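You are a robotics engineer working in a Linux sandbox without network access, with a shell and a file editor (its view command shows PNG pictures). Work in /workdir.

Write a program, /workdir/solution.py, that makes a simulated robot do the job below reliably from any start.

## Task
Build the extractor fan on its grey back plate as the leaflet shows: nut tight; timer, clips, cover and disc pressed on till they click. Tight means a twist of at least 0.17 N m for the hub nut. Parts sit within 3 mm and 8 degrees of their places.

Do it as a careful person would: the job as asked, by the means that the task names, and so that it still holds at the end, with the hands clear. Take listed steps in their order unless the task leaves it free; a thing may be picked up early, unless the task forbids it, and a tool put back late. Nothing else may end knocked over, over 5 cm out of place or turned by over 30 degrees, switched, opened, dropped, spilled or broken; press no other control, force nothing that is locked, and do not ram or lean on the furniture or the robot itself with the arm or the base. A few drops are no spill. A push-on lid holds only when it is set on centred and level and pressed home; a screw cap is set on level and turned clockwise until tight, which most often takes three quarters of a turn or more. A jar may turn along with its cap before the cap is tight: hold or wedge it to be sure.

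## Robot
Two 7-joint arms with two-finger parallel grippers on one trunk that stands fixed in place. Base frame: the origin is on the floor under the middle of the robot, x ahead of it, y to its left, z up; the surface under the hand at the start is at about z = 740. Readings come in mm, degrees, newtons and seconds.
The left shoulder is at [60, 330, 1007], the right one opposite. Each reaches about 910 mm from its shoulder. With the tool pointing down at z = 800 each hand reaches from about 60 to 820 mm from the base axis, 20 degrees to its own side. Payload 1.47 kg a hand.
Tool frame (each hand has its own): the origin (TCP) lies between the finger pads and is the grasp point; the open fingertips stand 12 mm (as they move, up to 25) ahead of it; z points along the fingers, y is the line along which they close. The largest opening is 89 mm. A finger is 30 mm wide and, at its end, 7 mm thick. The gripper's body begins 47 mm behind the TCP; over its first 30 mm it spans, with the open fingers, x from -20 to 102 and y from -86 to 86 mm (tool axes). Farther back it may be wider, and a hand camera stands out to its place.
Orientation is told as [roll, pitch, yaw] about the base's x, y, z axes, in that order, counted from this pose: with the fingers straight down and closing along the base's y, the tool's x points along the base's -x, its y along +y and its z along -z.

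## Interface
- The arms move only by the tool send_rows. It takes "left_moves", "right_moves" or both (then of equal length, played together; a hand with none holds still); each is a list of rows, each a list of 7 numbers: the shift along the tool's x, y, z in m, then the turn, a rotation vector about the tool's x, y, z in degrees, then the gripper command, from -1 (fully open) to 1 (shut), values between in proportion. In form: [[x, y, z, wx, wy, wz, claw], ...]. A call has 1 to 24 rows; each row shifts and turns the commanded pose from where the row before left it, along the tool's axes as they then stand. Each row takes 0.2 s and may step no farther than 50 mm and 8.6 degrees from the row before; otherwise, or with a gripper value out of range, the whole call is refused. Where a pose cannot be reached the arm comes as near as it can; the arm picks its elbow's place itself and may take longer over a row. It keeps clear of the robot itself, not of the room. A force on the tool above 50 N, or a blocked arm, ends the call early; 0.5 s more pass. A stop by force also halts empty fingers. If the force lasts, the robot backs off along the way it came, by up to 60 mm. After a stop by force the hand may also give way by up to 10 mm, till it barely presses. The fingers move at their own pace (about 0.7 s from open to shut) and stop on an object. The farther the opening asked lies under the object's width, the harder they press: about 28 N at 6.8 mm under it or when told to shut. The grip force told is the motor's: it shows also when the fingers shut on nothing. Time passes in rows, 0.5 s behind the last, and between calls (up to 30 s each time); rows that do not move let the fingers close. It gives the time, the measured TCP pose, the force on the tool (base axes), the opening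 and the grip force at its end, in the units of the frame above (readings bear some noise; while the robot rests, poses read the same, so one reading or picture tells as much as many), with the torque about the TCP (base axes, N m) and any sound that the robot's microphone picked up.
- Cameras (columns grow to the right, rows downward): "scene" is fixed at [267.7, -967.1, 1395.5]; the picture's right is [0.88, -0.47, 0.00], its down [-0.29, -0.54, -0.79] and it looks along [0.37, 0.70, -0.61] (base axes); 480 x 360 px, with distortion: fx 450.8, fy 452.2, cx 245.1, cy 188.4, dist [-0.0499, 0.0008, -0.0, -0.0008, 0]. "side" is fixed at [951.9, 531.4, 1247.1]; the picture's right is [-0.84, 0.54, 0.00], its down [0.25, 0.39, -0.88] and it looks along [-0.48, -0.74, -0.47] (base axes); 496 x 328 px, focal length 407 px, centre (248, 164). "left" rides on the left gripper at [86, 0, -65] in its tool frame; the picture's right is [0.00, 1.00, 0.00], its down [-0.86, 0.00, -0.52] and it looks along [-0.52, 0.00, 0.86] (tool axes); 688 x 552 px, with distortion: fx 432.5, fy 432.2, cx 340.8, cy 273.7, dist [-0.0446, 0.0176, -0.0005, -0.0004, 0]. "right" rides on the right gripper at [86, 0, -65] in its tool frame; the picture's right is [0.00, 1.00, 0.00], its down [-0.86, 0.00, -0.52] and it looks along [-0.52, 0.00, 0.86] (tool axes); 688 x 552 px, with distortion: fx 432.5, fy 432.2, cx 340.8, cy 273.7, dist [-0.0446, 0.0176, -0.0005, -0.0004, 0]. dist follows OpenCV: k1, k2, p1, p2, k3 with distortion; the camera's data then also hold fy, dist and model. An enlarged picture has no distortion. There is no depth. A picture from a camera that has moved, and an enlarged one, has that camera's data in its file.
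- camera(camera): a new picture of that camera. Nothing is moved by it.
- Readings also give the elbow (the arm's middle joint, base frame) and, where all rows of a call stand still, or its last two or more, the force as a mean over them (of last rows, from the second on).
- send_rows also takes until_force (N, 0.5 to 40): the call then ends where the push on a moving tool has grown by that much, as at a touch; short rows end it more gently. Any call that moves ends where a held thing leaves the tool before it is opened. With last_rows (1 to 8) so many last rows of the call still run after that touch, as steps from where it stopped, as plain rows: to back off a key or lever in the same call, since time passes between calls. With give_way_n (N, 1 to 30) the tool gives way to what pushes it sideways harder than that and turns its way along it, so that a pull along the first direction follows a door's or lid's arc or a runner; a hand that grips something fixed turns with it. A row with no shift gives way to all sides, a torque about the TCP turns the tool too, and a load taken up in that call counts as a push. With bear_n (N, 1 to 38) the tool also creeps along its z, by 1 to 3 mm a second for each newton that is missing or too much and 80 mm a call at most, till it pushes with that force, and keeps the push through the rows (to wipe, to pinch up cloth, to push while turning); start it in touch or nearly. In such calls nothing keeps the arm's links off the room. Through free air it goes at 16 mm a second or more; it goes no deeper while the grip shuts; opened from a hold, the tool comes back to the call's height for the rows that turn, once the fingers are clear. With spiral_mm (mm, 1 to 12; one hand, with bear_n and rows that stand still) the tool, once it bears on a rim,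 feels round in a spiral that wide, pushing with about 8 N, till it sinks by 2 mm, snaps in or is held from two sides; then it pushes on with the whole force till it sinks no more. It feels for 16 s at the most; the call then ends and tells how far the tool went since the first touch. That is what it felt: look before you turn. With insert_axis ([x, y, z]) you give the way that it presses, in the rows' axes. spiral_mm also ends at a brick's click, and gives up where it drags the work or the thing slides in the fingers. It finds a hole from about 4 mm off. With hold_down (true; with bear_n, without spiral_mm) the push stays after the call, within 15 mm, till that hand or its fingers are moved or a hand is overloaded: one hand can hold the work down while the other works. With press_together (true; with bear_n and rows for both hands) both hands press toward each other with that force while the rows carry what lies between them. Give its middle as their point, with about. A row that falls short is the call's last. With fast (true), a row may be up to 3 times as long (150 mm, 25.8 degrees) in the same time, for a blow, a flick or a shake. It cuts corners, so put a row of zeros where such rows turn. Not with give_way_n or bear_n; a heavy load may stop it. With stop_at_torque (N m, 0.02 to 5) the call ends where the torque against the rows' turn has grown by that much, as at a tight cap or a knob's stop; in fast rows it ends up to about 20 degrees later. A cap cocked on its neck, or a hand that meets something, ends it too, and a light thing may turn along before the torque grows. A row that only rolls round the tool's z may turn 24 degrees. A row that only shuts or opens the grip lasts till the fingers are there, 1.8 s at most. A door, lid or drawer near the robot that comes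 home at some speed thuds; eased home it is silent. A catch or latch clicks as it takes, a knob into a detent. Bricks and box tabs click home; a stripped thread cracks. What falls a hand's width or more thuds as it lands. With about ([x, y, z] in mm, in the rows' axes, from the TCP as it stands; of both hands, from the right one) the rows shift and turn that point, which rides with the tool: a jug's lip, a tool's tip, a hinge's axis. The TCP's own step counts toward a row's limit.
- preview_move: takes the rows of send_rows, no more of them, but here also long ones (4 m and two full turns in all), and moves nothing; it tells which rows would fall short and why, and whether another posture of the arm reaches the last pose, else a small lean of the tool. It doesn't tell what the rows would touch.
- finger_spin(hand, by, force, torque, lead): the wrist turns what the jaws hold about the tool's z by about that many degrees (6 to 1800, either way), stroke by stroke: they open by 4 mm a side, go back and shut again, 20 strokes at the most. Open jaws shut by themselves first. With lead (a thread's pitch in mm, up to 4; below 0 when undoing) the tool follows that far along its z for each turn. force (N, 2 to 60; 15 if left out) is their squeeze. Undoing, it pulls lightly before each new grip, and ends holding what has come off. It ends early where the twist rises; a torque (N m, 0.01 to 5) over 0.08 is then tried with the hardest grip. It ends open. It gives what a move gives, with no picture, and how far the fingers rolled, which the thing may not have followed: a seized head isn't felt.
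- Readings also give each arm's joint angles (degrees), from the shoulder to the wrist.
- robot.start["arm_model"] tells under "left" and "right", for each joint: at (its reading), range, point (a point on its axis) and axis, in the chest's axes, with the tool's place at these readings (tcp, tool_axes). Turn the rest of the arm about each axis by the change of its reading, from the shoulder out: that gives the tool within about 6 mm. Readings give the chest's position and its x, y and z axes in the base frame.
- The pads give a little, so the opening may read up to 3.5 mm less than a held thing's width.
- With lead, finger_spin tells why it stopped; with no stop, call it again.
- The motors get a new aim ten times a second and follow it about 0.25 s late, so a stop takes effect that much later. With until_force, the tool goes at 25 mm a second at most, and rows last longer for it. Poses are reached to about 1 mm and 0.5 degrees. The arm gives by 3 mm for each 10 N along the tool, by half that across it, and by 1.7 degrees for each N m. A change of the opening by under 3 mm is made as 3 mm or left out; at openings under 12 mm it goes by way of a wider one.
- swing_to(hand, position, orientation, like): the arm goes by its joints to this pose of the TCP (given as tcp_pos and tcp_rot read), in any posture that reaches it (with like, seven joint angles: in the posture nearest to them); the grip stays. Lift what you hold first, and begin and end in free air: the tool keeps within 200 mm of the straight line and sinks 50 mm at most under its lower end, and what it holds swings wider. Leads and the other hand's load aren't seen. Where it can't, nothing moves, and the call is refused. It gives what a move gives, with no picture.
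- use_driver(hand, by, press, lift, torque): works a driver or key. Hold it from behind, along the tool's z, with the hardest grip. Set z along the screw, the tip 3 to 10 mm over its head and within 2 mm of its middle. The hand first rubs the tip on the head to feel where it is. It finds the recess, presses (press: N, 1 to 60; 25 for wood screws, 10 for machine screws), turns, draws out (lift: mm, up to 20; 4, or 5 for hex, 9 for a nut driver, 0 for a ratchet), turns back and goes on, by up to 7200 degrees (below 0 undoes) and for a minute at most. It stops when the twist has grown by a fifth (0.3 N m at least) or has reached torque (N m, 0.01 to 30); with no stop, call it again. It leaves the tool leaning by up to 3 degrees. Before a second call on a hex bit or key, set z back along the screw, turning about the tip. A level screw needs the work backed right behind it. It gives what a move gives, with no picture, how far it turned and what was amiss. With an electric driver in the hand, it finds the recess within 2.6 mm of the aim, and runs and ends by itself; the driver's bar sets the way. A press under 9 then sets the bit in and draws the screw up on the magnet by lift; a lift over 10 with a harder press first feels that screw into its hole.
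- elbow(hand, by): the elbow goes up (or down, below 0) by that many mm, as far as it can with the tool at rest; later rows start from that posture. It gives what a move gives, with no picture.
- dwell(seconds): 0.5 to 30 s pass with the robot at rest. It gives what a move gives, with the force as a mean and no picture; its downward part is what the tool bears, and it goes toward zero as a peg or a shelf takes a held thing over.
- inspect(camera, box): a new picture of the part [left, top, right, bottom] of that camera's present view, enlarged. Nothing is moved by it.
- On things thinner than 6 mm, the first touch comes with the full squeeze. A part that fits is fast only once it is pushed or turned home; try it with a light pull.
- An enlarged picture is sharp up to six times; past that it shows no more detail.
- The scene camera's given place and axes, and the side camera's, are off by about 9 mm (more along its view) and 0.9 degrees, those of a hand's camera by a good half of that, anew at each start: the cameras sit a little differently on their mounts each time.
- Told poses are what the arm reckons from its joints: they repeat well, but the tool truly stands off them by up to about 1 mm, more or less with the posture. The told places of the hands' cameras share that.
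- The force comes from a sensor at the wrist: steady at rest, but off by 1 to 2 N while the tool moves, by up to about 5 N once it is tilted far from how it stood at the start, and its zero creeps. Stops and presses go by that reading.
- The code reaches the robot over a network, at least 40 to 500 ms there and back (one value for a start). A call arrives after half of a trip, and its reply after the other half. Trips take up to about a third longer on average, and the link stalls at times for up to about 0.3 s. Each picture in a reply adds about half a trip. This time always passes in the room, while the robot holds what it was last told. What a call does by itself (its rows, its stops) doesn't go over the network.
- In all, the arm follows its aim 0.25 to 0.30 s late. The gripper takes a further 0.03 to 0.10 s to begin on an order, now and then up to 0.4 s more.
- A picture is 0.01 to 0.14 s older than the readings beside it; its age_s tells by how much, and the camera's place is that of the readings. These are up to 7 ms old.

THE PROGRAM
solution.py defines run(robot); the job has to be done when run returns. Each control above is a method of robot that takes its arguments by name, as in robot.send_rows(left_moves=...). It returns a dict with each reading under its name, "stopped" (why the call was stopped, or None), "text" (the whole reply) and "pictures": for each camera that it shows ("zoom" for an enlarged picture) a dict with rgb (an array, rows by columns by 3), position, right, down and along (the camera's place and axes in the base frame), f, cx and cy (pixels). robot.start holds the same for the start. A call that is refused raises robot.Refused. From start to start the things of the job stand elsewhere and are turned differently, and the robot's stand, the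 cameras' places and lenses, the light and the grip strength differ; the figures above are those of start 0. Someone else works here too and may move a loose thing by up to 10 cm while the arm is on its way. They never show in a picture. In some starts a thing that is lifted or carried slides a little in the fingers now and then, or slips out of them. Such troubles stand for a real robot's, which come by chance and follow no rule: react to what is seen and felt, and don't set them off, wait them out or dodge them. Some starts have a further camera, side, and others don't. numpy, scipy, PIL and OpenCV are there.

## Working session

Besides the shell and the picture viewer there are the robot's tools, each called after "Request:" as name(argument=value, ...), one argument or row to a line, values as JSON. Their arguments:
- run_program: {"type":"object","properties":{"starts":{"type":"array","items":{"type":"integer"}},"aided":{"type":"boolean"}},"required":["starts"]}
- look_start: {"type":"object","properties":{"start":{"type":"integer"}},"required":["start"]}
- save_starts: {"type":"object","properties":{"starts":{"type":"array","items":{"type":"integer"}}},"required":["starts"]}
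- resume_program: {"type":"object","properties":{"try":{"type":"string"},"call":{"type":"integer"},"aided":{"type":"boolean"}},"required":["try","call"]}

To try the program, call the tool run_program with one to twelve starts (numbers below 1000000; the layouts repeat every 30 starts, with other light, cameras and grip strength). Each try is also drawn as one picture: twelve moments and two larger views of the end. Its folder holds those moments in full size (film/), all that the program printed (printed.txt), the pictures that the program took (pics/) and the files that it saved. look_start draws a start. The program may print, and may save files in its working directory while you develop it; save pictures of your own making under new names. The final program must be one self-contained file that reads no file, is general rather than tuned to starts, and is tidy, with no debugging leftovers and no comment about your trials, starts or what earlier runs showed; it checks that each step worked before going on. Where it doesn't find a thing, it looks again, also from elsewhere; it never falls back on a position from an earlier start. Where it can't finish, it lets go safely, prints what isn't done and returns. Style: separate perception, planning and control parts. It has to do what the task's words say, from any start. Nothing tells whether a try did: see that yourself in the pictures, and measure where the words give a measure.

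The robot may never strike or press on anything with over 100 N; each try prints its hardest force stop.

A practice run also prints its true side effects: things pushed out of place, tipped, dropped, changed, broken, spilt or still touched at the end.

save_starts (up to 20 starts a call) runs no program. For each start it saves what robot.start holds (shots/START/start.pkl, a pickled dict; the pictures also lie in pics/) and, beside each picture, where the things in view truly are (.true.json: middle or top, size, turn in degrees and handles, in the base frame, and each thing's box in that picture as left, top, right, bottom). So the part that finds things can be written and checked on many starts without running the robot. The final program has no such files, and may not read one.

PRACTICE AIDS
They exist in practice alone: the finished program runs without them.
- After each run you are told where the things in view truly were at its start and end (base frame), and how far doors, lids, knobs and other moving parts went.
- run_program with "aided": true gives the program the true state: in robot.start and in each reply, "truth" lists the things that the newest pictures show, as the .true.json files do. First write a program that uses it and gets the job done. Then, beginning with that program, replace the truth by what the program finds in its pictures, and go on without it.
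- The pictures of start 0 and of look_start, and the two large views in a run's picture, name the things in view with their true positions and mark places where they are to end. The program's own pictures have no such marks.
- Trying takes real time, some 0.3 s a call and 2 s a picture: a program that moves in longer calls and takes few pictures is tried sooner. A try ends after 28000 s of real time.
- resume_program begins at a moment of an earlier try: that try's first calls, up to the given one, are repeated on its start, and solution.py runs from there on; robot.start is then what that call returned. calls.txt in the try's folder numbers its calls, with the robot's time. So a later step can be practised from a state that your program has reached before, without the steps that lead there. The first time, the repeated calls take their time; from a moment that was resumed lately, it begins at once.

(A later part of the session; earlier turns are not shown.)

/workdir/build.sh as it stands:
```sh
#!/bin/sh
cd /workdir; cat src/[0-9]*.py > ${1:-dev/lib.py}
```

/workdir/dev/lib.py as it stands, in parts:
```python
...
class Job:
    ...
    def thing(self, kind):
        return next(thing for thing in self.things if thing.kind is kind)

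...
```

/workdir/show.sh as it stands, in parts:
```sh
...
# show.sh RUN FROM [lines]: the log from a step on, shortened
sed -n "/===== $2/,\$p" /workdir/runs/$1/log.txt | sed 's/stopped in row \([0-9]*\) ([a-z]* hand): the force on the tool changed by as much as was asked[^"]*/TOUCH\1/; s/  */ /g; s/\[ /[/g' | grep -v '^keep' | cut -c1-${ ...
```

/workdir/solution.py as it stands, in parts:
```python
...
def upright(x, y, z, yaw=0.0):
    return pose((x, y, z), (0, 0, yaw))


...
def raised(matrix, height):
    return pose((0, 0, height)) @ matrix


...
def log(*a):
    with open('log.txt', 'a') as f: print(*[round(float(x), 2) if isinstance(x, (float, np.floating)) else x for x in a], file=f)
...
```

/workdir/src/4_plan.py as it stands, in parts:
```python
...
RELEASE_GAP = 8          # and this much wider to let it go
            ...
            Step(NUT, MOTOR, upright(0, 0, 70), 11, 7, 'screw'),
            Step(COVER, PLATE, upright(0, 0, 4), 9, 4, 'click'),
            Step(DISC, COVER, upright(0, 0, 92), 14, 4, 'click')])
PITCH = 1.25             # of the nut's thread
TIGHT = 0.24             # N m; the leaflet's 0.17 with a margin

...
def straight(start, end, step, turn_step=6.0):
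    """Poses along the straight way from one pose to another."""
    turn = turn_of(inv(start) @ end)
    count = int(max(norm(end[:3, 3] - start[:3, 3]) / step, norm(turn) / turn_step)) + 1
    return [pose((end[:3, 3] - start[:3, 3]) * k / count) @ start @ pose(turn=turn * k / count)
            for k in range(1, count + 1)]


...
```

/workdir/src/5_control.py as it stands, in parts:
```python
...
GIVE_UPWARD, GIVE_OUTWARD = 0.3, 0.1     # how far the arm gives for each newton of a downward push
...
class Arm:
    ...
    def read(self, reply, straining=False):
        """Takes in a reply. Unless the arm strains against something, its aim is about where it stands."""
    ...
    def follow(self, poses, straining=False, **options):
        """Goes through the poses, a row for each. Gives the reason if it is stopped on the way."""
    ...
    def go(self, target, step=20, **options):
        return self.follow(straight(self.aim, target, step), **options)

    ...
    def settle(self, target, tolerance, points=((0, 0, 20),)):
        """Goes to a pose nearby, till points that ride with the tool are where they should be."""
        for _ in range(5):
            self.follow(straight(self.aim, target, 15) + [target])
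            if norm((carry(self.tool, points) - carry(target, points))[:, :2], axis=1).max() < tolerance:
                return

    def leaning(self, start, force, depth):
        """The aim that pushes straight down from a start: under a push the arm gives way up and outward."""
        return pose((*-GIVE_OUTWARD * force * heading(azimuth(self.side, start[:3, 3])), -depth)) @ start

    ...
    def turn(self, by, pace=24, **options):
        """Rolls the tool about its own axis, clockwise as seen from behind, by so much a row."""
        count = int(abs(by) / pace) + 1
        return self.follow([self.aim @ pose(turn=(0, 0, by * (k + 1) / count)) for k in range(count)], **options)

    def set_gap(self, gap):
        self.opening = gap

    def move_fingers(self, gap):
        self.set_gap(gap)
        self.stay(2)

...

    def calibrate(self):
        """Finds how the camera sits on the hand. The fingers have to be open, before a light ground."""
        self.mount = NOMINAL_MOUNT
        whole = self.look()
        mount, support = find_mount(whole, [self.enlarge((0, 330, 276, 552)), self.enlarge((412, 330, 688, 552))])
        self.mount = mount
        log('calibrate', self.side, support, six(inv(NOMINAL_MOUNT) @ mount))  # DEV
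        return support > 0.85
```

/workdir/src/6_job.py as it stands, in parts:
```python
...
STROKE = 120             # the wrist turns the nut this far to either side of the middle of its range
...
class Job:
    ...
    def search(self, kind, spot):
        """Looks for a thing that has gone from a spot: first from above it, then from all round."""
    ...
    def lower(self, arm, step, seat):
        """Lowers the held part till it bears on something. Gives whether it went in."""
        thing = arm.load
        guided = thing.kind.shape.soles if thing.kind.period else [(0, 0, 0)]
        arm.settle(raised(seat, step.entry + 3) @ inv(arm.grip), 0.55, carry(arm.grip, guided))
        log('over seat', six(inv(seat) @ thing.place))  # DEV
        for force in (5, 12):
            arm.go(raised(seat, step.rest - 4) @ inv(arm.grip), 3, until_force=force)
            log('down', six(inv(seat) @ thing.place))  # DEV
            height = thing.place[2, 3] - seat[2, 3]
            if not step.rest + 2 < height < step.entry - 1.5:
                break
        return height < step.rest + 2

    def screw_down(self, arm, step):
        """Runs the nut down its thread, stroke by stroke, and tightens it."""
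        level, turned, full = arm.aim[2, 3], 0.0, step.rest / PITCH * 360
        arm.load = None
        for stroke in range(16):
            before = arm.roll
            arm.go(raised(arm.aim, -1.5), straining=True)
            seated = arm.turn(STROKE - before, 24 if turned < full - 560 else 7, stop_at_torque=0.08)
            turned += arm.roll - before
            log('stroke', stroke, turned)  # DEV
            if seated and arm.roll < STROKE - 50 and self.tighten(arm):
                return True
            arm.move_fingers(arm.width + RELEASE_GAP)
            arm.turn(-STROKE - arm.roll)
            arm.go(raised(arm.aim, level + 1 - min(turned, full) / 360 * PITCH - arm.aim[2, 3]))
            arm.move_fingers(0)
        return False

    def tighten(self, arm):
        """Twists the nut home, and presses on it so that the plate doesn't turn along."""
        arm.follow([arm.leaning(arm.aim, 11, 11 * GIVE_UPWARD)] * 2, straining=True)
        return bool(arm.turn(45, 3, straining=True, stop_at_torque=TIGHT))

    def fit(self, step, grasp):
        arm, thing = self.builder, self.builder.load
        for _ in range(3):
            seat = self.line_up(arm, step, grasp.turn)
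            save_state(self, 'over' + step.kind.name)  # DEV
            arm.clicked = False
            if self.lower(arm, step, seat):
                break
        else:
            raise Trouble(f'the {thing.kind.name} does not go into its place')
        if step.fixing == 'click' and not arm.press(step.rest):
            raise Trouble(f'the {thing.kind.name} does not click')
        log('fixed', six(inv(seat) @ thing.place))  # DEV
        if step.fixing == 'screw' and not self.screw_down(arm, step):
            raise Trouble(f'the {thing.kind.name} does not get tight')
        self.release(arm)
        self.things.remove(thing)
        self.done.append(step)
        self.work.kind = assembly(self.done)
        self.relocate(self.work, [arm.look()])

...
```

```bash
cd /workdir; cat > sl.sh <<'E'
#!/bin/sh
sed 's/stopped in row \([0-9]*\) ([a-z]* hand): the \([a-z]*\)[^"]*\(heard: .*\)/STOP\1 \2 \3/; s/stopped in row \([0-9]*\) ([a-z]* hand): the \([a-z]*\).*/STOP\1 \2/; s/  */ /g; s/\[ /[/g; s/ j \[[^]]*\]//' | grep -v '^keep' | cut -c1-${1:-170}
E
chmod +x sl.sh; grep -E -B1 "^TURN|^TRUTH" runs/023*/log.txt | grep -v '^--' | ./sl.sh; sed -n '/^===== cover/,$p' runs/023*/log.txt | ./sl.sh
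```

```text
state seated 323
TRUTH seated -107.0 6.0 [367.0, -190.0, 816.0] -31.0
 . 519.5 r [367.7 -190.3 839.6] [0.1 0.3 -117.5] F [0.3 0.2 -0.1] T -0.12 g 24.8 27.7 STOP3 torque
TURN 0.15 2.13 True
TRUTH 0.15 -109.0 6.0 [368.0, -191.0, 816.0] -31.0
 . 526.0 r [367.9 -190.4 839.6] [0.1 0.5 -117.1] F [0. -0.5 0.3] T -0.06 g 24.8 27.8 STOP3 torque
TURN 0.2 1.61 True
TRUTH 0.2 -110.0 6.0 [368.0, -191.0, 816.0] -31.0
 . 533.5 r [367.7 -190.4 839.5] [0.2 0.7 -119.5] F [-0.5 -0.6 0.7] T -0.05 g 24.8 27.7 STOP4 torque
TURN 0.25 3.97 True
TRUTH 0.25 -113.0 6.0 [368.0, -191.0, 816.0] -33.0
 . 544.5 r [367.9 -190.1 837.7] [0. 0.7 -145.2] F [-0.2 0.6 4.3] T 0.16 g 24.1 27.8
TURN 0.32 30.0 False
TRUTH 0.32 -116.0 6.0 [367.0, -190.0, 816.0] -34.0
 . 556.1 r [366.2 -190.6 837.1] [-0.1 0.8 -145.7] F [-0.3 0.5 4.7] T 0.13 g 24.1 28.1
TURN 0.4 30.0 False
TRUTH 0.4 -117.0 6.0 [367.0, -190.0, 816.0] -35.0
 . 563.3 r [365.4 -190.9 838.9] [0.5 1. -113. ] F [-0.7 0.3 0.3] T 0.13 g 24.1 27.5 STOP4 torque
TURN -0.1 -2.73 True
TRUTH -0.1 -117.0 5.0 [366.0, -190.0, 816.0] -35.0
 . 569.9 r [366.2 -191.4 839.4] [0.6 0.9 -113.2] F [-0.5 -0.3 0. ] T 0.1 g 23.7 28.0 STOP4 torque
TURN -0.15 -2.67 True
TRUTH -0.15 -117.0 4.0 [367.0, -190.0, 816.0] -34.0
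 . 576.6 r [366.4 -191.4 839.3] [0.7 1.3 -112.7] F [0.2 -0.2 -0.1] T 0.12 g 23.7 27.9 STOP4 torque
TURN -0.2 -3.06 True
TRUTH -0.2 -117.0 4.0 [367.0, -190.0, 816.0] -34.0
 . 584.9 r [366.7 -191. 839. ] [0.7 1.6 -108.6] F [-0.1 0. 0.3] T 0.03 g 24.1 28.3 STOP6 torque
TURN -0.26 -7.05 True
TRUTH -0.26 -114.0 4.0 [367.0, -190.0, 816.0] -32.0
 . 596.3 r [367.4 -190.5 839.4] [1.4 1.3 -85.8] F [-1.2 -0.3 6.8] T -0.03 g 24.1 28.1
TURN -0.33 -30.0 False
TRUTH -0.33 -92.0 4.0 [368.0, -190.0, 816.0] -31.0
 . 608.3 r [365.9 -191. 838.3] [-0.4 1.7 -145. ] F [-0.2 0.7 4.5] T 0.2 g 23.7 27.9
TURN 0.25 30.01 False
TRUTH 0.25 -113.0 5.0 [367.0, -190.0, 816.0] -35.0
 . 615.5 r [365.2 -191.6 840.4] [0.8 1.9 -118.2] F [-0.7 0.2 0.4] T -0.04 g 24.4 28.1 STOP3 torque
TURN 0.25 2.17 True
TRUTH 0.25 -115.0 5.0 [366.0, -189.0, 816.0] -34.0
===== cover
state 12 412
 . 623.9 r [396.5 -186.4 911.9] [0. 0. -175.7] F [0. 0.1 0.1] T 0.0 g 88.8 0.1
 . 625.0 r [396.5 -186.5 911.8] [0. 0. -175.7] F [0.1 0.1 -0.1] T 0.0 g 88.8 0.1
refit back plate [0.12 -0.1 -0.62 0. 0. 0.02] 0.62
guide [-0.25 0.08 -0.21 0. 0. 0.05] 0.58
grasp cover 0.21 [0. -0. 112.69 -0. -180. -0. ] -180
 . 629.8 r [568.2 -524.7 905.9] [0. -0.2 172.8] F [0.2 0.2 -0.2] T -0.01 g 56.0 0.1
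 . 630.9 r [568. -524.5 906. ] [0. -0.1 172.8] F [0. 0.1 0. ] T 0.0 g 56.0 0.0
refit cover [0.64 0.91 -0.04 0. 0. -0.03] 0.72
 . 633.0 r [568.4 -524.7 869. ] [0. -0.1 172.8] F [0. 0.1 0. ] T 0.0 g 56.0 0.1
 . 634.5 r [568.3 -524.6 852.9] [0. -0.1 172.8] F [0.2 0. 0.2] T 0.0 g 56.0 0.2
at grasp [0.09 -0.21 -0.37 -0. -0.1 -0.05]
 . 635.9 r [568.3 -524.5 853. ] [0.1 -0.1 172.8] F [0.2 -0.2 0. ] T 0.0 g 42.8 28.0
 . 637.1 r [567.9 -524. 878.6] [0.1 -0.1 172.8] F [0. 0. -1.9] T 0.0 g 42.8 28.0
 . 642.1 r [367.6 -188.1 882.5] [0. -0.2 -175.8] F [-0.1 0. -1.7] T 0.01 g 42.8 27.9
 . 643.2 r [367.8 -188.3 882.2] [0.1 -0.3 -175.8] F [0.3 0. -1.9] T 0.0 g 42.8 27.6
held cover [-0.23 -0.18 -0.42 0.11 0.19 0.07] 0.65
state overcover 427
 . 644.6 r [366.9 -188.3 868.4] [0.1 -0.3 -175.8] F [0.2 -0.1 -1.9] T 0.01 g 42.8 27.9
 . 645.7 r [366.9 -188.3 868.5] [0.1 -0.3 -175.8] F [0. -0.1 -1.9] T 0.01 g 42.8 27.4
 . 646.7 r [366.8 -188.2 868. ] [0.4 0.1 -175.3] F [0.1 0.1 -1.8] T 0.0 g 42.8 27.7
 . 647.8 r [366.3 -189.3 868.3] [0. -0.3 -175.3] F [0.3 0. -1.9] T 0.0 g 42.8 28.0
 . 648.8 r [366.3 -189.3 868.2] [0. -0.3 -175.3] F [0.1 0.1 -1.5] T 0.0 g 42.8 27.6
over seat [0.38 -0.16 11.69 -0.21 -0.01 0.21]
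 . 650.5 r [367.1 -189. 858.3] [0. -0.2 -175.4] F [0.2 -0.3 -0.3] T -0.02 g 42.8 27.5 STOP4 force
down [-0.64 -0.4 1.79 -0.21 0.09 0.11]
 . 651.7 r [367.4 -189.1 858.2] [0. -0.2 -175.3] F [-0.7 -0.1 6.1] T -0.01 g 42.8 27.9
 . 653.0 r [367.5 -189.1 858.1] [0. -0.2 -175.4] F [-1.1 -0.8 12.2] T -0.01 g 42.8 27.4
 . 654.2 r [367.5 -188.8 858. ] [0.1 -0.2 -175.4] F [-3.9 -2.3 19.3] T -0.04 g 42.8 28.0
 . 655.4 r [367.7 -188.4 857.7] [0.2 0.1 -175.4] F [-3.3 -2.4 24.7] T 0.01 g 42.8 27.7
 . 656.7 r [367.2 -189. 856.8] [0.2 0.2 -175.5] F [-6.9 -4.4 31.7] T 0.0 g 42.8 27.8 heard: snap
 . 658.1 r [367. -189.3 856.8] [0.2 0. -175.4] F [0.9 0.1 -1.7] T 0.0 g 42.8 28.0
fixed [-0.91 0.29 0.29 -0.01 0.29 0.11]
 . 659.4 r [367.1 -189.2 856.9] [0.6 -0.3 -175.4] F [0.3 0.2 0. ] T 0.0 g 52.4 0.0
 . 660.8 r [366.5 -189.3 912.2] [0.6 -0.2 -175.4] F [0.2 0.2 0.2] T 0.0 g 52.4 0.2
 . 661.9 r [366.6 -189.3 911.9] [0.6 -0.3 -175.4] F [0.3 0.2 -0.1] T 0.0 g 52.4 0.0
refit back plate [0.19 -0.03 -0.01 0. 0. 0.18] 0.74
===== disc
state 13 443
grasp disc 0.44 [0. -0. 25.6 -178.46 23.49 0. ] -315
 . 666.2 r [628.7 -295.4 819.5] [0.1 -0.1 164.8] F [-0.1 -0.2 0.1] T 0.0 g 68.4 0.1
 . 667.3 r [628.5 -295.3 819.9] [0.1 -0.1 164.8] F [0. -0.1 -0.1] T 0.0 g 68.4 0.0
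refit disc [-0.93 -1.71 0.59 0. 0. 0. ] 0.78
 . 669.0 r [627.8 -297.1 797.9] [0.1 -0.1 164.8] F [0.1 0. 0. ] T 0.0 g 68.4 0.1
 . 671.0 r [628.5 -297.2 766.4] [0.1 -0.1 164.8] F [0.3 0.3 -0.1] T 0.01 g 68.4 0.0
at grasp [0.25 0.65 -0.63 -0.1 -0.1 0.2 ]
 . 672.2 r [628.3 -297.2 766.4] [0. -0.1 164.8] F [0.1 0.1 0.1] T 0.01 g 55.6 28.1
 . 673.5 r [627.7 -297. 791.2] [0.1 -0.1 164.9] F [0.2 -0.2 -0.1] T 0.01 g 55.6 28.2
 . 677.4 r [366.5 -189.6 888.8] [0.1 0. -145.7] F [0.3 0.3 -0.1] T 0.0 g 55.6 28.1
 . 678.5 r [366.5 -189.6 888.7] [0.1 0. -145.8] F [0. 0.1 -0.1] T 0.0 g 55.6 27.8
held disc [-0.13 -0.03 0.08 0.13 0.24 -0. ] 0.86
refit back plate [0.02 -0.41 0.16 0. 0. -0.02] 0.69
guide [0. 0. 0. 0. 0. 0.] 0.69
state overdisc 455
 . 680.5 r [366.8 -189.7 875.7] [0.3 -0.3 -145.8] F [-0.1 0. 0.1] T 0.01 g 55.6 28.1
over seat [-0.19 -0.31 17.46 -0.17 0. -0.14]
 . 682.3 r [367.2 -189.7 859.3] [0.2 -0.2 -145.8] F [-0.2 -0.3 3. ] T 0.01 g 55.6 27.7
down [0.12 -0.58 1.06 -0.1 -0.12 -0.14]
 . 683.5 r [367.2 -189.3 859.2] [0.2 -0.1 -145.8] F [-0.4 -0.9 8.6] T 0.0 g 55.6 27.8
 . 684.8 r [367.3 -189.3 859. ] [0.2 0.1 -145.8] F [-1.9 -0.3 16.4] T 0.0 g 55.6 28.5
 . 686.0 r [366.8 -189.5 857.8] [0.2 0.3 -145.5] F [-4.7 -1.5 21.4] T -0.07 g 55.6 28.1 heard: snap
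 . 687.0 r [366.9 -189.4 857.9] [0.2 -0.1 -145.4] F [0.6 1.9 2.6] T -0.05 g 55.6 27.7
fixed [0.2 -0.17 -0.34 -0.13 -0.22 0.26]
 . 688.3 r [366.5 -190. 856.2] [0.2 -0.1 -145.4] F [0. 0.2 0.1] T 0.0 g 64.0 0.1
 . 689.9 r [366.7 -190.5 911.1] [0.2 0. -145.4] F [0. 0. 0.1] T 0.0 g 64.0 0.2
 . 691.0 r [366.6 -190.6 910.9] [0.2 -0.1 -145.4] F [-0.2 0. 0. ] T 0.0 g 64.0 0.0
refit back plate [0.31 -0.18 0.12 0. 0. 0.02] 0.77
 . 694.7 r [300.6 -439.9 1060.6] [0.1 -0.3 179.9] F [0. 0.1 -0.1] T 0.0 g 64.0 0.0
```

```bash
cd /workdir; python3 - <<'E'
s=open('src/4_plan.py').read()
s=s.replace("upright(0, 0, 4), 9, 4, 'click'","upright(0, 0, 4), 9, 1.6, 'click'").replace("upright(0, 0, 92), 14, 4, 'click'","upright(0, 0, 92), 14, 1.2, 'click'")
s=s.replace("TIGHT = 0.24             # N m; the leaflet's 0.17 with a margin","TIGHT = 0.17             # N m")
open('src/4_plan.py','w').write(s)
s=open('src/6_job.py').read()
a=s.index("    def screw_down("); b=s.index("    def fit(")
s=s[:a]+'''    def screw_down(self, arm, step):
        """Runs the nut down its thread, stroke by stroke, and tightens it. Gives whether it is tight."""
        level, turned, full = arm.aim[2, 3], 0.0, step.rest / PITCH * 360
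        arm.load, twists = None, []
        for stroke in range(18):
            before = arm.roll
            if twists and twists[-1] > TIGHT / 2:
                seated = True
            else:
                arm.go(raised(arm.aim, -1.5), straining=True)
                seated = arm.turn(STROKE - before, 24 if turned < full - 500 else 8, stop_at_torque=0.08)
                turned += arm.roll - before
            log('stroke', stroke, turned)  # DEV
            if seated and arm.roll < STROKE - 30:
                twists.append(arm.twist_home())
                log('twists', twists)  # DEV
                if len(twists) > 1 and (max(twists) > 1.3 * TIGHT or len(twists) > 3 and max(twists) > TIGHT):
                    return True
            arm.move_fingers(arm.width + RELEASE_GAP)
            arm.turn((0 if twists and twists[-1] > TIGHT / 2 else -STROKE) - arm.roll)
            arm.go(raised(arm.aim, level + 0.5 - min(turned, full) / 360 * PITCH - arm.aim[2, 3]))
            arm.move_fingers(0)
        return False

'''+s[b:]
s=s.replace('''            if not step.rest + 2 < height < step.entry - 1.5:
                break
        return height < step.rest + 2
''','''            if not deep < height < step.entry - 1.5:
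                break
        return height < deep
''').replace('''        guided = thing.kind.shape.soles''','''        deep = step.rest + min(2.5, 0.55 * (step.entry - step.rest))
        guided = thing.kind.shape.soles''')
open('src/6_job.py','w').write(s)
s=open('src/5_control.py').read()
s=s.replace('''    def set_gap(self''','''    def twist_home(self):
        """Twists what the fingers hold till they slip, pressing so that the work stays put. Gives the twist."""
        self.follow([self.leaning(self.aim, 12, 12 * GIVE_UPWARD)], straining=True)
        twists = []
        for _ in range(6):
            self.turn(5, straining=True)
            twists.append(self.twist)
        return max(twists)

    def set_gap(self''')
s=s.replace("for _ in range(5):\n            self.follow(straight(self.aim, target, 15)","for _ in range(4):\n            self.follow(straight(self.aim, target, 15)")
open('src/5_control.py','w').write(s)
E
./build.sh solution.py; cat > sm.sh <<'E'
#!/bin/sh
# sm.sh RUNPREFIX: short summary of logs
for d in /workdir/runs/$1*; do echo "## $d $(cat $d/printed.txt | head -3 | tr '\n' ' ')"; python3 - $d/log.txt <<'P'
import sys,re
out=[];cur=''
for l in open(sys.argv[1]):
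    l=re.sub(r'\s+',' ',l).replace('[ ','[').strip(); w=l.split(' ')
    num=lambda: [float(x) for x in re.findall(r'-?\d+\.?\d*',l)]
    if l.startswith('====='): out.append(cur); cur=w[1][:5]+':'
    elif l.startswith('TROUBLE'): cur+=' !!'+l[8:70]+'!!'
    elif l.startswith('fetch'): cur+=' fetch-'+w[1]+'-t%d'%num()[6]
    elif l.startswith('moved'): cur+=' MOVED'
    elif l.startswith('held'):
        n=num()
        if n[6]<.5 or max(map(abs,n[:3]))>1.2 or max(map(abs,n[3:6]))>1.2: cur+=' held'+str(n)
    elif l.startswith('refit'):
        n=num()
        if n[6]<.47: cur+=' refit-%s%.2f'%(w[1][:4],n[6])
    elif l.startswith('down'): cur+=' d%.1f'%num()[2]
    elif l.startswith('twists'): cur+=' T%.2f'%num()[-1]
    elif l.startswith('stroke'): last=w[2]; cur=re.sub(r' turned\S+','',cur)+' turned'+w[2]
    elif l.startswith('calibrate'): cur+=' cal%s'%w[2]
    elif l.startswith('found'): cur+='' if num()[6]>.42 else ' weak-'+w[1]+str(num()[6])
    elif l.startswith('.'):
        if 'heard' in l: cur+=' '+l.split('heard: ')[1][:25]+'@%.0f'%float(re.search(r'F \[\S+ \S+ ([^\] ]+)',l).group(1))
        if 'left the tool' in l: cur+=' LEFT'
        elif 'stopped' in l and 'as much as' not in l and 'torque grew' not in l: cur+=' STOP('+l.split('stopped')[1][:80]+')'
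out.append(cur); print(' | '.join(out))
P
done
E
chmod +x sm.sh
```

```text
(no output)
```

Request:
run_program(
  starts=[0,3,6,10],
)

```text
start 0: the program ran to its end; ended at 318 s after 174 calls; force stops 0; side effects: none; picture: runs/024_start0/film.png
truly, at the start (base frame, mm): fan back plate middle [491.0, -231.0, 755.0], turned 94.0 degrees; motor mount middle [716.0, -299.0, 745.0], turned -142.0 degrees; motor mount middle [664.0, -190.0, 745.0], turned 135.0 degrees; motor mount middle [665.0, 21.0, 745.0], turned 61.0 degrees; fan motor middle [773.0, -96.0, 773.0], turned -123.0 degrees; impeller middle [542.0, 68.0, 753.0], turned -51.0 degrees; draught shutter middle [426.0, 47.0, 750.0], turned 63.0 degrees; capacitor middle [476.0, -78.0, 760.0], turned -160.0 degrees; push clip middle [670.0, -111.0, 747.0], turned 72.0 degrees; push clip middle [478.0, -29.0, 747.0], turned -42.0 degrees; push clip middle [623.0, -313.0, 747.0], turned -12.0 degrees; hub nut middle [615.0, 174.0, 746.0], turned 121.0 degrees; timer module middle [546.0, 210.0, 752.0], turned -12.0 degrees; grille cover middle [591.0, -564.0, 791.0], turned -86.0 degrees; trim disc middle [428.0, -515.0, 749.0], turned -66.0 degrees
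truly, at the end (base frame, mm): fan back plate middle [509.0, -120.0, 763.0], turned 87.0 degrees; motor mount middle [716.0, -299.0, 745.0], turned -142.0 degrees; motor mount middle [511.0, -80.0, 761.0], turned 167.0 degrees; motor mount middle [665.0, 21.0, 745.0], turned 61.0 degrees; fan motor middle [773.0, -96.0, 773.0], turned -123.0 degrees; impeller middle [542.0, 68.0, 753.0], turned -51.0 degrees; draught shutter middle [506.0, -182.0, 757.0], turned 88.0 degrees; capacitor middle [462.0, -51.0, 777.0], turned 154.0 degrees; push clip middle [670.0, -111.0, 747.0], turned 72.0 degrees; push clip middle [479.0, -28.0, 747.0], turned -42.0 degrees; push clip middle [623.0, -313.0, 747.0], turned -12.0 degrees; hub nut middle [615.0, 174.0, 746.0], turned 121.0 degrees; timer module middle [558.0, -52.0, 769.0], turned -93.0 degrees; grille cover middle [591.0, -564.0, 791.0], turned -86.0 degrees; trim disc middle [428.0, -515.0, 749.0], turned -66.0 degrees
Stopped: the back plate is nowhere to be seen.
Not done: the mount.
Not done: the mount.
Not done: the mount.
Not done: the motor.
Not done: the clip.
Not done: the clip.
Not done: the clip.
Not done: the impeller.
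Not done: the nut.
Not done: the cover.
Not done: the disc.

start 3: the program ran to its end; ended at 500 s after 344 calls; force stops 0; side effects: ef clip0 is still touched; picture: runs/024_start3/film.png
truly, at the start (base frame, mm): fan back plate middle [567.0, -260.0, 755.0], turned 10.0 degrees; motor mount middle [289.0, 65.0, 745.0], turned -95.0 degrees; motor mount middle [365.0, -145.0, 745.0], turned -149.0 degrees; motor mount middle [308.0, 101.0, 745.0], turned 127.0 degrees; fan motor middle [554.0, -59.0, 773.0], turned -65.0 degrees; impeller middle [662.0, 69.0, 753.0], turned -179.0 degrees; draught shutter middle [404.0, 112.0, 750.0], turned 86.0 degrees; capacitor middle [466.0, 243.0, 760.0], turned -166.0 degrees; push clip middle [455.0, -121.0, 747.0], turned -27.0 degrees; push clip middle [372.0, 59.0, 747.0], turned 73.0 degrees; push clip middle [306.0, -306.0, 747.0], turned 7.0 degrees; hub nut middle [407.0, -303.0, 746.0], turned 44.0 degrees; timer module middle [428.0, 18.0, 752.0], turned 100.0 degrees; grille cover middle [553.0, -507.0, 791.0], turned -97.0 degrees; trim disc middle [379.0, -368.0, 749.0], turned -86.0 degrees; leaflet middle [795.0, -343.0, 873.0], turned -89.0 degrees
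truly, at the end (base frame, mm): fan back plate middle [555.0, -261.0, 755.0], turned 11.0 degrees; motor mount middle [529.0, -230.0, 749.0], turned -115.0 degrees; motor mount middle [594.0, -253.0, 749.0], turned 133.0 degrees; motor mount middle [542.0, -299.0, 749.0], turned 49.0 degrees; fan motor middle [552.0, -271.0, 788.0], turned -110.0 degrees; impeller middle [662.0, 69.0, 753.0], turned -179.0 degrees; draught shutter middle [495.0, -272.0, 754.0], turned 10.0 degrees; capacitor middle [613.0, -200.0, 764.0], turned -173.0 degrees; push clip middle [300.0, -441.0, 1045.0], turned 68.0 degrees; push clip middle [372.0, 59.0, 747.0], turned 73.0 degrees; push clip middle [306.0, -306.0, 747.0], turned 7.0 degrees; hub nut middle [407.0, -303.0, 746.0], turned 44.0 degrees; timer module middle [632.0, -292.0, 756.0], turned 11.0 degrees; grille cover middle [553.0, -507.0, 791.0], turned -97.0 degrees; trim disc middle [379.0, -368.0, 749.0], turned -86.0 degrees
Stopped: the clip does not click.
Not done: the clip.
Not done: the clip.
Not done: the clip.
Not done: the impeller.
Not done: the nut.
Not done: the cover.
Not done: the disc.

start 6: the program ran to its end; ended at 694 s after 452 calls; force stops 0; side effects: none; picture: runs/024_start6/film.png
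truly, at the start (base frame, mm): fan back plate middle [451.0, -246.0, 755.0], turned -89.0 degrees; motor mount middle [603.0, -139.0, 745.0], turned 115.0 degrees; motor mount middle [474.0, -86.0, 745.0], turned 148.0 degrees; motor mount middle [295.0, -25.0, 745.0], turned -81.0 degrees; fan motor middle [624.0, -240.0, 773.0], turned 142.0 degrees; impeller middle [561.0, -8.0, 753.0], turned -77.0 degrees; draught shutter middle [406.0, -89.0, 750.0], turned -28.0 degrees; capacitor middle [570.0, 91.0, 760.0], turned -6.0 degrees; push clip middle [415.0, 20.0, 747.0], turned 165.0 degrees; push clip middle [330.0, -294.0, 747.0], turned 3.0 degrees; push clip middle [331.0, -182.0, 747.0], turned -53.0 degrees; hub nut middle [286.0, 150.0, 746.0], turned -145.0 degrees; timer module middle [402.0, 232.0, 752.0], turned 63.0 degrees; grille cover middle [523.0, -494.0, 791.0], turned 50.0 degrees; trim disc middle [296.0, -425.0, 749.0], turned 113.0 degrees
truly, at the end (base frame, mm): fan back plate middle [453.0, -243.0, 755.0], turned -105.0 degrees; motor mount middle [492.0, -233.0, 749.0], turned 10.0 degrees; motor mount middle [443.0, -282.0, 749.0], turned 83.0 degrees; motor mount middle [425.0, -215.0, 749.0], turned -126.0 degrees; fan motor middle [450.0, -253.0, 788.0], turned -106.0 degrees; impeller middle [452.0, -243.0, 796.0], turned -125.0 degrees; draught shutter middle [468.0, -184.0, 754.0], turned 76.0 degrees; capacitor middle [484.0, -322.0, 764.0], turned -91.0 degrees; push clip middle [425.0, -215.0, 766.0], turned 75.0 degrees; push clip middle [443.0, -282.0, 766.0], turned 79.0 degrees; push clip middle [492.0, -233.0, 766.0], turned -53.0 degrees; hub nut middle [453.0, -243.0, 816.0], turned 132.0 degrees; timer module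 middle [392.0, -300.0, 756.0], turned 75.0 degrees; grille cover middle [453.0, -243.0, 795.0], turned 75.0 degrees; trim disc middle [453.0, -243.0, 842.0], turned 127.0 degrees

start 10: the program crashed; ended at 300 s after 228 calls; force stops 0; side effects: none; picture: runs/024_start10/film.png
truly, at the start (base frame, mm): fan back plate middle [368.0, -175.0, 755.0], turned 179.0 degrees; motor mount middle [440.0, -368.0, 745.0], turned 31.0 degrees; motor mount middle [696.0, 26.0, 745.0], turned -52.0 degrees; motor mount middle [308.0, 88.0, 745.0], turned 88.0 degrees; fan motor middle [462.0, 61.0, 773.0], turned 124.0 degrees; impeller middle [681.0, 179.0, 753.0], turned -101.0 degrees; draught shutter middle [530.0, 231.0, 750.0], turned -164.0 degrees; capacitor middle [573.0, -101.0, 760.0], turned 144.0 degrees; push clip middle [399.0, -20.0, 747.0], turned 78.0 degrees; push clip middle [627.0, -31.0, 747.0], turned 175.0 degrees; push clip middle [378.0, 107.0, 747.0], turned 62.0 degrees; hub nut middle [553.0, -20.0, 746.0], turned 145.0 degrees; timer module middle [540.0, 161.0, 752.0], turned 52.0 degrees; grille cover middle [596.0, -282.0, 791.0], turned 7.0 degrees; trim disc middle [345.0, -405.0, 749.0], turned -180.0 degrees
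truly, at the end (base frame, mm): fan back plate middle [370.0, -171.0, 755.0], turned 178.0 degrees; motor mount middle [440.0, -368.0, 745.0], turned 31.0 degrees; motor mount middle [696.0, 26.0, 745.0], turned -52.0 degrees; motor mount middle [308.0, 88.0, 745.0], turned 88.0 degrees; fan motor middle [462.0, 61.0, 773.0], turned 124.0 degrees; impeller middle [681.0, 179.0, 753.0], turned -101.0 degrees; draught shutter middle [530.0, 231.0, 750.0], turned -164.0 degrees; capacitor middle [300.0, -219.0, 764.0], turned 145.0 degrees; push clip middle [399.0, -20.0, 747.0], turned 78.0 degrees; push clip middle [627.0, -31.0, 747.0], turned 175.0 degrees; push clip middle [378.0, 107.0, 747.0], turned 62.0 degrees; hub nut middle [553.0, -20.0, 746.0], turned 145.0 degrees; timer module middle [314.0, -10.0, 752.0], turned 176.0 degrees; grille cover middle [596.0, -282.0, 791.0], turned 7.0 degrees; trim disc middle [345.0, -405.0, 749.0], turned -180.0 degrees
Stopped: the timer has slipped out of the fingers.
Not done: the timer.
Not done: the shutter.
Not done: the mount.
Not done: the mount.
Not done: the mount.
Not done: the motor.
Not done: the clip.
Not done: the clip.
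Not done: the clip.
Not done: the impeller.
Not done: the nut.
Not done: the cover.
Not done: the disc.
Traceback (most recent call last):
  File "solution.py", line 1443, in run
    job.rest(arm)
    ~~~~~~~~^^^^^
  File "solution.py", line 1180, in rest
    self.go_over(arm, target)
    ~~~~~~~~~~~~^^^^^^^^^^^^^
  File "solution.py", line 1173, in go_over
    stopped = arm.follow(plan_route(arm.side, arm.tool, target, points, self.others(arm.load)))
  File "solution.py", line 1048, in follow
    raise Trouble(f'the {self.load.kind.name} has slipped out of the fingers')
<run_path>.Trouble: the timer has slipped out of the fingers
```

```bash
cd /workdir; ./sm.sh 024
```

```text
## /workdir/runs/024_start0 Stopped: the back plate is nowhere to be seen. Not done: the mount. Not done: the mount. 
 cal1.0 cal0.99 weak-leaflet0.42 | capac: d12.8 d12.3 d-0.5 | timer: fetch-left-t0 !!the fingers missed the timer!! | timer: fetch-left-t0 refit-time0.00 !!the timer is not where it was!! | timer: d6.4 d6.0 snap@18 | shutt: d-0.9 | mount: d22.8 d12.9 refit-back0.14 !!the back plate is not where it was!!
## /workdir/runs/024_start10 Stopped: the timer has slipped out of the fingers. Not done: the timer. Not done: the shutter. 
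 cal0.97 cal0.99 weak-clip0.41 | capac: refit-capa0.41 d12.2 d-0.8 | timer: d6.7 d6.6 d6.5 !!the timer does not go into its place!! | timer: held[-1.44, 0.19, -0.29, 0.27, 0.12, -0.03, 0.85] d6.8 d6.8 d6.5 !!the timer does not go into its place!! | timer: d6.5 d6.6 d6.8 !!the timer does not go into its place!! | timer: d6.9 d6.5 d6.7 !!the timer does not go into its place!! | timer: d6.6 d7.1 d6.3 !!the timer does not go into its place!! | timer: LEFT !!the timer has slipped out of the fingers!!
## /workdir/runs/024_start3 Stopped: the clip does not click. Not done: the clip. Not done: the clip. 
 cal0.99 cal0.99 | capac: d0.9 | timer: d5.5 snap@16 | shutt: d-0.0 | mount: d23.6 d-0.2 | mount: d0.1 | mount: d22.6 d22.4 d-0.5 | motor: d0.3 | clip: d1.9 !!the clip does not click!! | clip: d2.1 !!the clip does not click!! | clip: d1.9 !!the clip does not click!! | clip: d1.8 !!the clip does not click!! | clip: d1.9 !!the clip does not click!! | clip: d2.1 !!the clip does not click!!
## /workdir/runs/024_start6 
 cal0.98 cal0.97 weak-motor0.42 | capac: d-0.2 | timer: refit-back0.45 d7.4 d4.2 snap@12 | shutt: d0.0 | mount: d21.9 d15.0 held[-0.55, -0.37, -0.06, 0.01, -0.27, 0.0, 0.49] d14.6 d14.2 d21.5 d13.8 !!the mount does not go into its place!! | mount: d22.0 d-0.5 | mount: d22.7 d-0.4 | mount: d22.5 d-0.5 | motor: d0.1 | clip: d1.8 snap@20 | clip: d2.1 snap@17 | clip: d1.6 snap@20 | impel: d-0.2 | nut: d7.0 T0.33 turned2159.61 T0.41 refit-back0.23 MOVED | cover: d2.0 snap@20 | disc: d1.1 snap@25 pop@3
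```

```bash
cd /workdir && wc -l src/*.py && cat src/5_control.py
```

```text
  217 src/1_geometry.py
  180 src/2_shapes.py
  370 src/3_percept.py
  213 src/4_plan.py
  158 src/5_control.py
  307 src/6_job.py
   51 src/9_dev.py
 1496 total
# ======================================================================================
# Control
# ======================================================================================

GIVE_UPWARD, GIVE_OUTWARD = 0.3, 0.1     # how far the arm gives for each newton of a downward push
MOST_PUSH = 47


class Trouble(Exception):
    """A step didn't go as planned."""


class Missing(Trouble):
    """A thing isn't where it was thought to be."""

    def __init__(self, thing):
        super().__init__(f'the {thing.kind.name} is not where it was')
        self.thing = thing


class Arm:
    """One arm: its moves, its grip and its camera."""

    def __init__(self, robot, side):
        self.robot, self.side, self.mount = robot, side, NOMINAL_MOUNT
        self.opening = OPEN_GAP   # that is asked of the fingers
        self.load = None       # the thing in the fingers
        self.grip = None       # its pose in the tool frame
        self.width = 0.0       # and its width between the pads
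        self.aim = np.eye(4)   # the commanded pose, as far as it can be told
        self.clicked = False   # whether a click has been heard since this was last cleared
        self.read(robot.start)

    @property
    def holding(self):
        return self.gap > 6 and self.squeeze > 2.5

    @property
    def roll(self):
        return roll_of(self.side, self.aim)

    def read(self, reply, straining=False):
        """Takes in a reply. Unless the arm strains against something, its aim is about where it stands."""
        self.tool = tool_pose(reply[f'{self.side}_tcp_pos'], reply[f'{self.side}_tcp_rot'])
        self.gap, self.squeeze = reply[f'{self.side}_finger_gap'], reply[f'{self.side}_grip_force']
        self.force, self.twist = np.array(reply[f'{self.side}_force']), reply[f'{self.side}_wrist_torque'][2]
        self.clicked |= bool(re.search(r'heard:.*(snap|click)', reply['text']))
        if reply['stopped'] or not straining:
            lag = inv(self.aim) @ self.tool
            share = 0.3 if norm(lag[:3, 3]) < 1.5 and norm(turn_of(lag)) < 1 and not reply['stopped'] else 1.0
            self.aim = self.aim @ pose(share * lag[:3, 3], share * turn_of(lag))
        if self.load:
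            self.load.place = self.tool @ self.grip
        self.reply = reply  # DEV
        trace(self, reply)  # DEV
        return reply['stopped']

    def follow(self, poses, straining=False, **options):
        """Goes through the poses, a row for each. Gives the reason if it is stopped on the way."""
        for first in range(0, len(poses), 24):
            some = poses[first:first + 24]
            steps = [inv(a) @ b for a, b in zip([poses[first - 1] if first else self.aim] + some, some)]
            claw = np.clip((44.6 - self.opening) / 44.3, -1, 1)
            rows = np.round([[*step[:3, 3] / 1000, *turn_of(step), claw] for step in steps], 7).tolist()
            self.aim = some[-1]
            stopped = self.read(self.robot.send_rows(**{f'{self.side}_moves': rows}, **options), straining)
            if self.load and not self.holding:
                raise Trouble(f'the {self.load.kind.name} has slipped out of the fingers')
            if stopped:
                return stopped
        return None

    def go(self, target, step=20, **options):
        return self.follow(straight(self.aim, target, step), **options)

    def stay(self, rows, **options):
        return self.follow([self.aim] * rows, **options)

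    def settle(self, target, tolerance, points=((0, 0, 20),)):
        """Goes to a pose nearby, till points that ride with the tool are where they should be."""
        for _ in range(4):
            self.follow(straight(self.aim, target, 15) + [target])
            if norm((carry(self.tool, points) - carry(target, points))[:, :2], axis=1).max() < tolerance:
                return

    def leaning(self, start, force, depth):
        """The aim that pushes straight down from a start: under a push the arm gives way up and outward."""
        return pose((*-GIVE_OUTWARD * force * heading(azimuth(self.side, start[:3, 3])), -depth)) @ start

    def press(self, travel):
        """Pushes down harder and harder till it clicks, then eases off. Gives whether it clicked."""
        start, top, depth, push = self.aim, self.tool[2, 3], 0.0, 0.0
        for _ in range(12):
            if self.clicked or push > MOST_PUSH - 2 or top - self.tool[2, 3] > travel + 3:
                break
            wanted = min(push + 11, MOST_PUSH)
            depth += GIVE_UPWARD * (wanted - push)
            if self.follow([self.leaning(start, wanted, depth)] * 3, straining=True):
                break
            push = norm(self.force)
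        self.go(raised(start, self.tool[2, 3] - top), 5)
        return self.clicked

    def turn(self, by, pace=24, **options):
        """Rolls the tool about its own axis, clockwise as seen from behind, by so much a row."""
        count = int(abs(by) / pace) + 1
        return self.follow([self.aim @ pose(turn=(0, 0, by * (k + 1) / count)) for k in range(count)], **options)

    def twist_home(self):
        """Twists what the fingers hold till they slip, pressing so that the work stays put. Gives the twist."""
        self.follow([self.leaning(self.aim, 12, 12 * GIVE_UPWARD)], straining=True)
        twists = []
        for _ in range(6):
            self.turn(5, straining=True)
            twists.append(self.twist)
        return max(twists)

    def set_gap(self, gap):
        self.opening = gap

    def move_fingers(self, gap):
        self.set_gap(gap)
        self.stay(2)

    def swing(self, position, pitch, yaw):
        """Goes to a pose by the joints, into the posture with the elbow up."""
        sign = 1 if self.side == 'right' else -1
        bearing = azimuth(self.side, np.array(position))
        like = [sign * bearing, -10, 0, 125, 0, 55, sign * wrap(bearing + 180 - yaw)]
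        self.read(self.robot.swing_to(hand=self.side, position=list(position), orientation=[0, pitch, yaw],
                                      like=[float(angle) for angle in like]))

    def look(self):
        self.read(self.robot.dwell(seconds=0.5))
        picture = self.robot.camera(camera=self.side)['pictures'][self.side]
        return View(picture, self.tool, self.gap, self.mount)

    def enlarge(self, box):
        picture = self.robot.inspect(camera=self.side, box=[int(edge) for edge in box])['pictures']['zoom']
        return View(picture, self.tool, self.gap, self.mount)

    def close_up(self, view, points):
        """An enlarged picture of the part of a view that holds these points."""
        pixels = np.clip(view.project(points)[0], 0, view.size)
        half = np.minimum(max(np.ptp(pixels, axis=0) / 2 / view.size) + 0.04, 0.5) * np.array(view.size)
        middle = np.clip((pixels.min(axis=0) + pixels.max(axis=0)) / 2, half, view.size - half)
        return self.enlarge([*(middle - half), *(middle + half)])

    def calibrate(self):
        """Finds how the camera sits on the hand. The fingers have to be open, before a light ground."""
        self.mount = NOMINAL_MOUNT
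        whole = self.look()
        mount, support = find_mount(whole, [self.enlarge((0, 330, 276, 552)), self.enlarge((412, 330, 688, 552))])
        self.mount = mount
        log('calibrate', self.side, support, six(inv(NOMINAL_MOUNT) @ mount))  # DEV
        return support > 0.85
```

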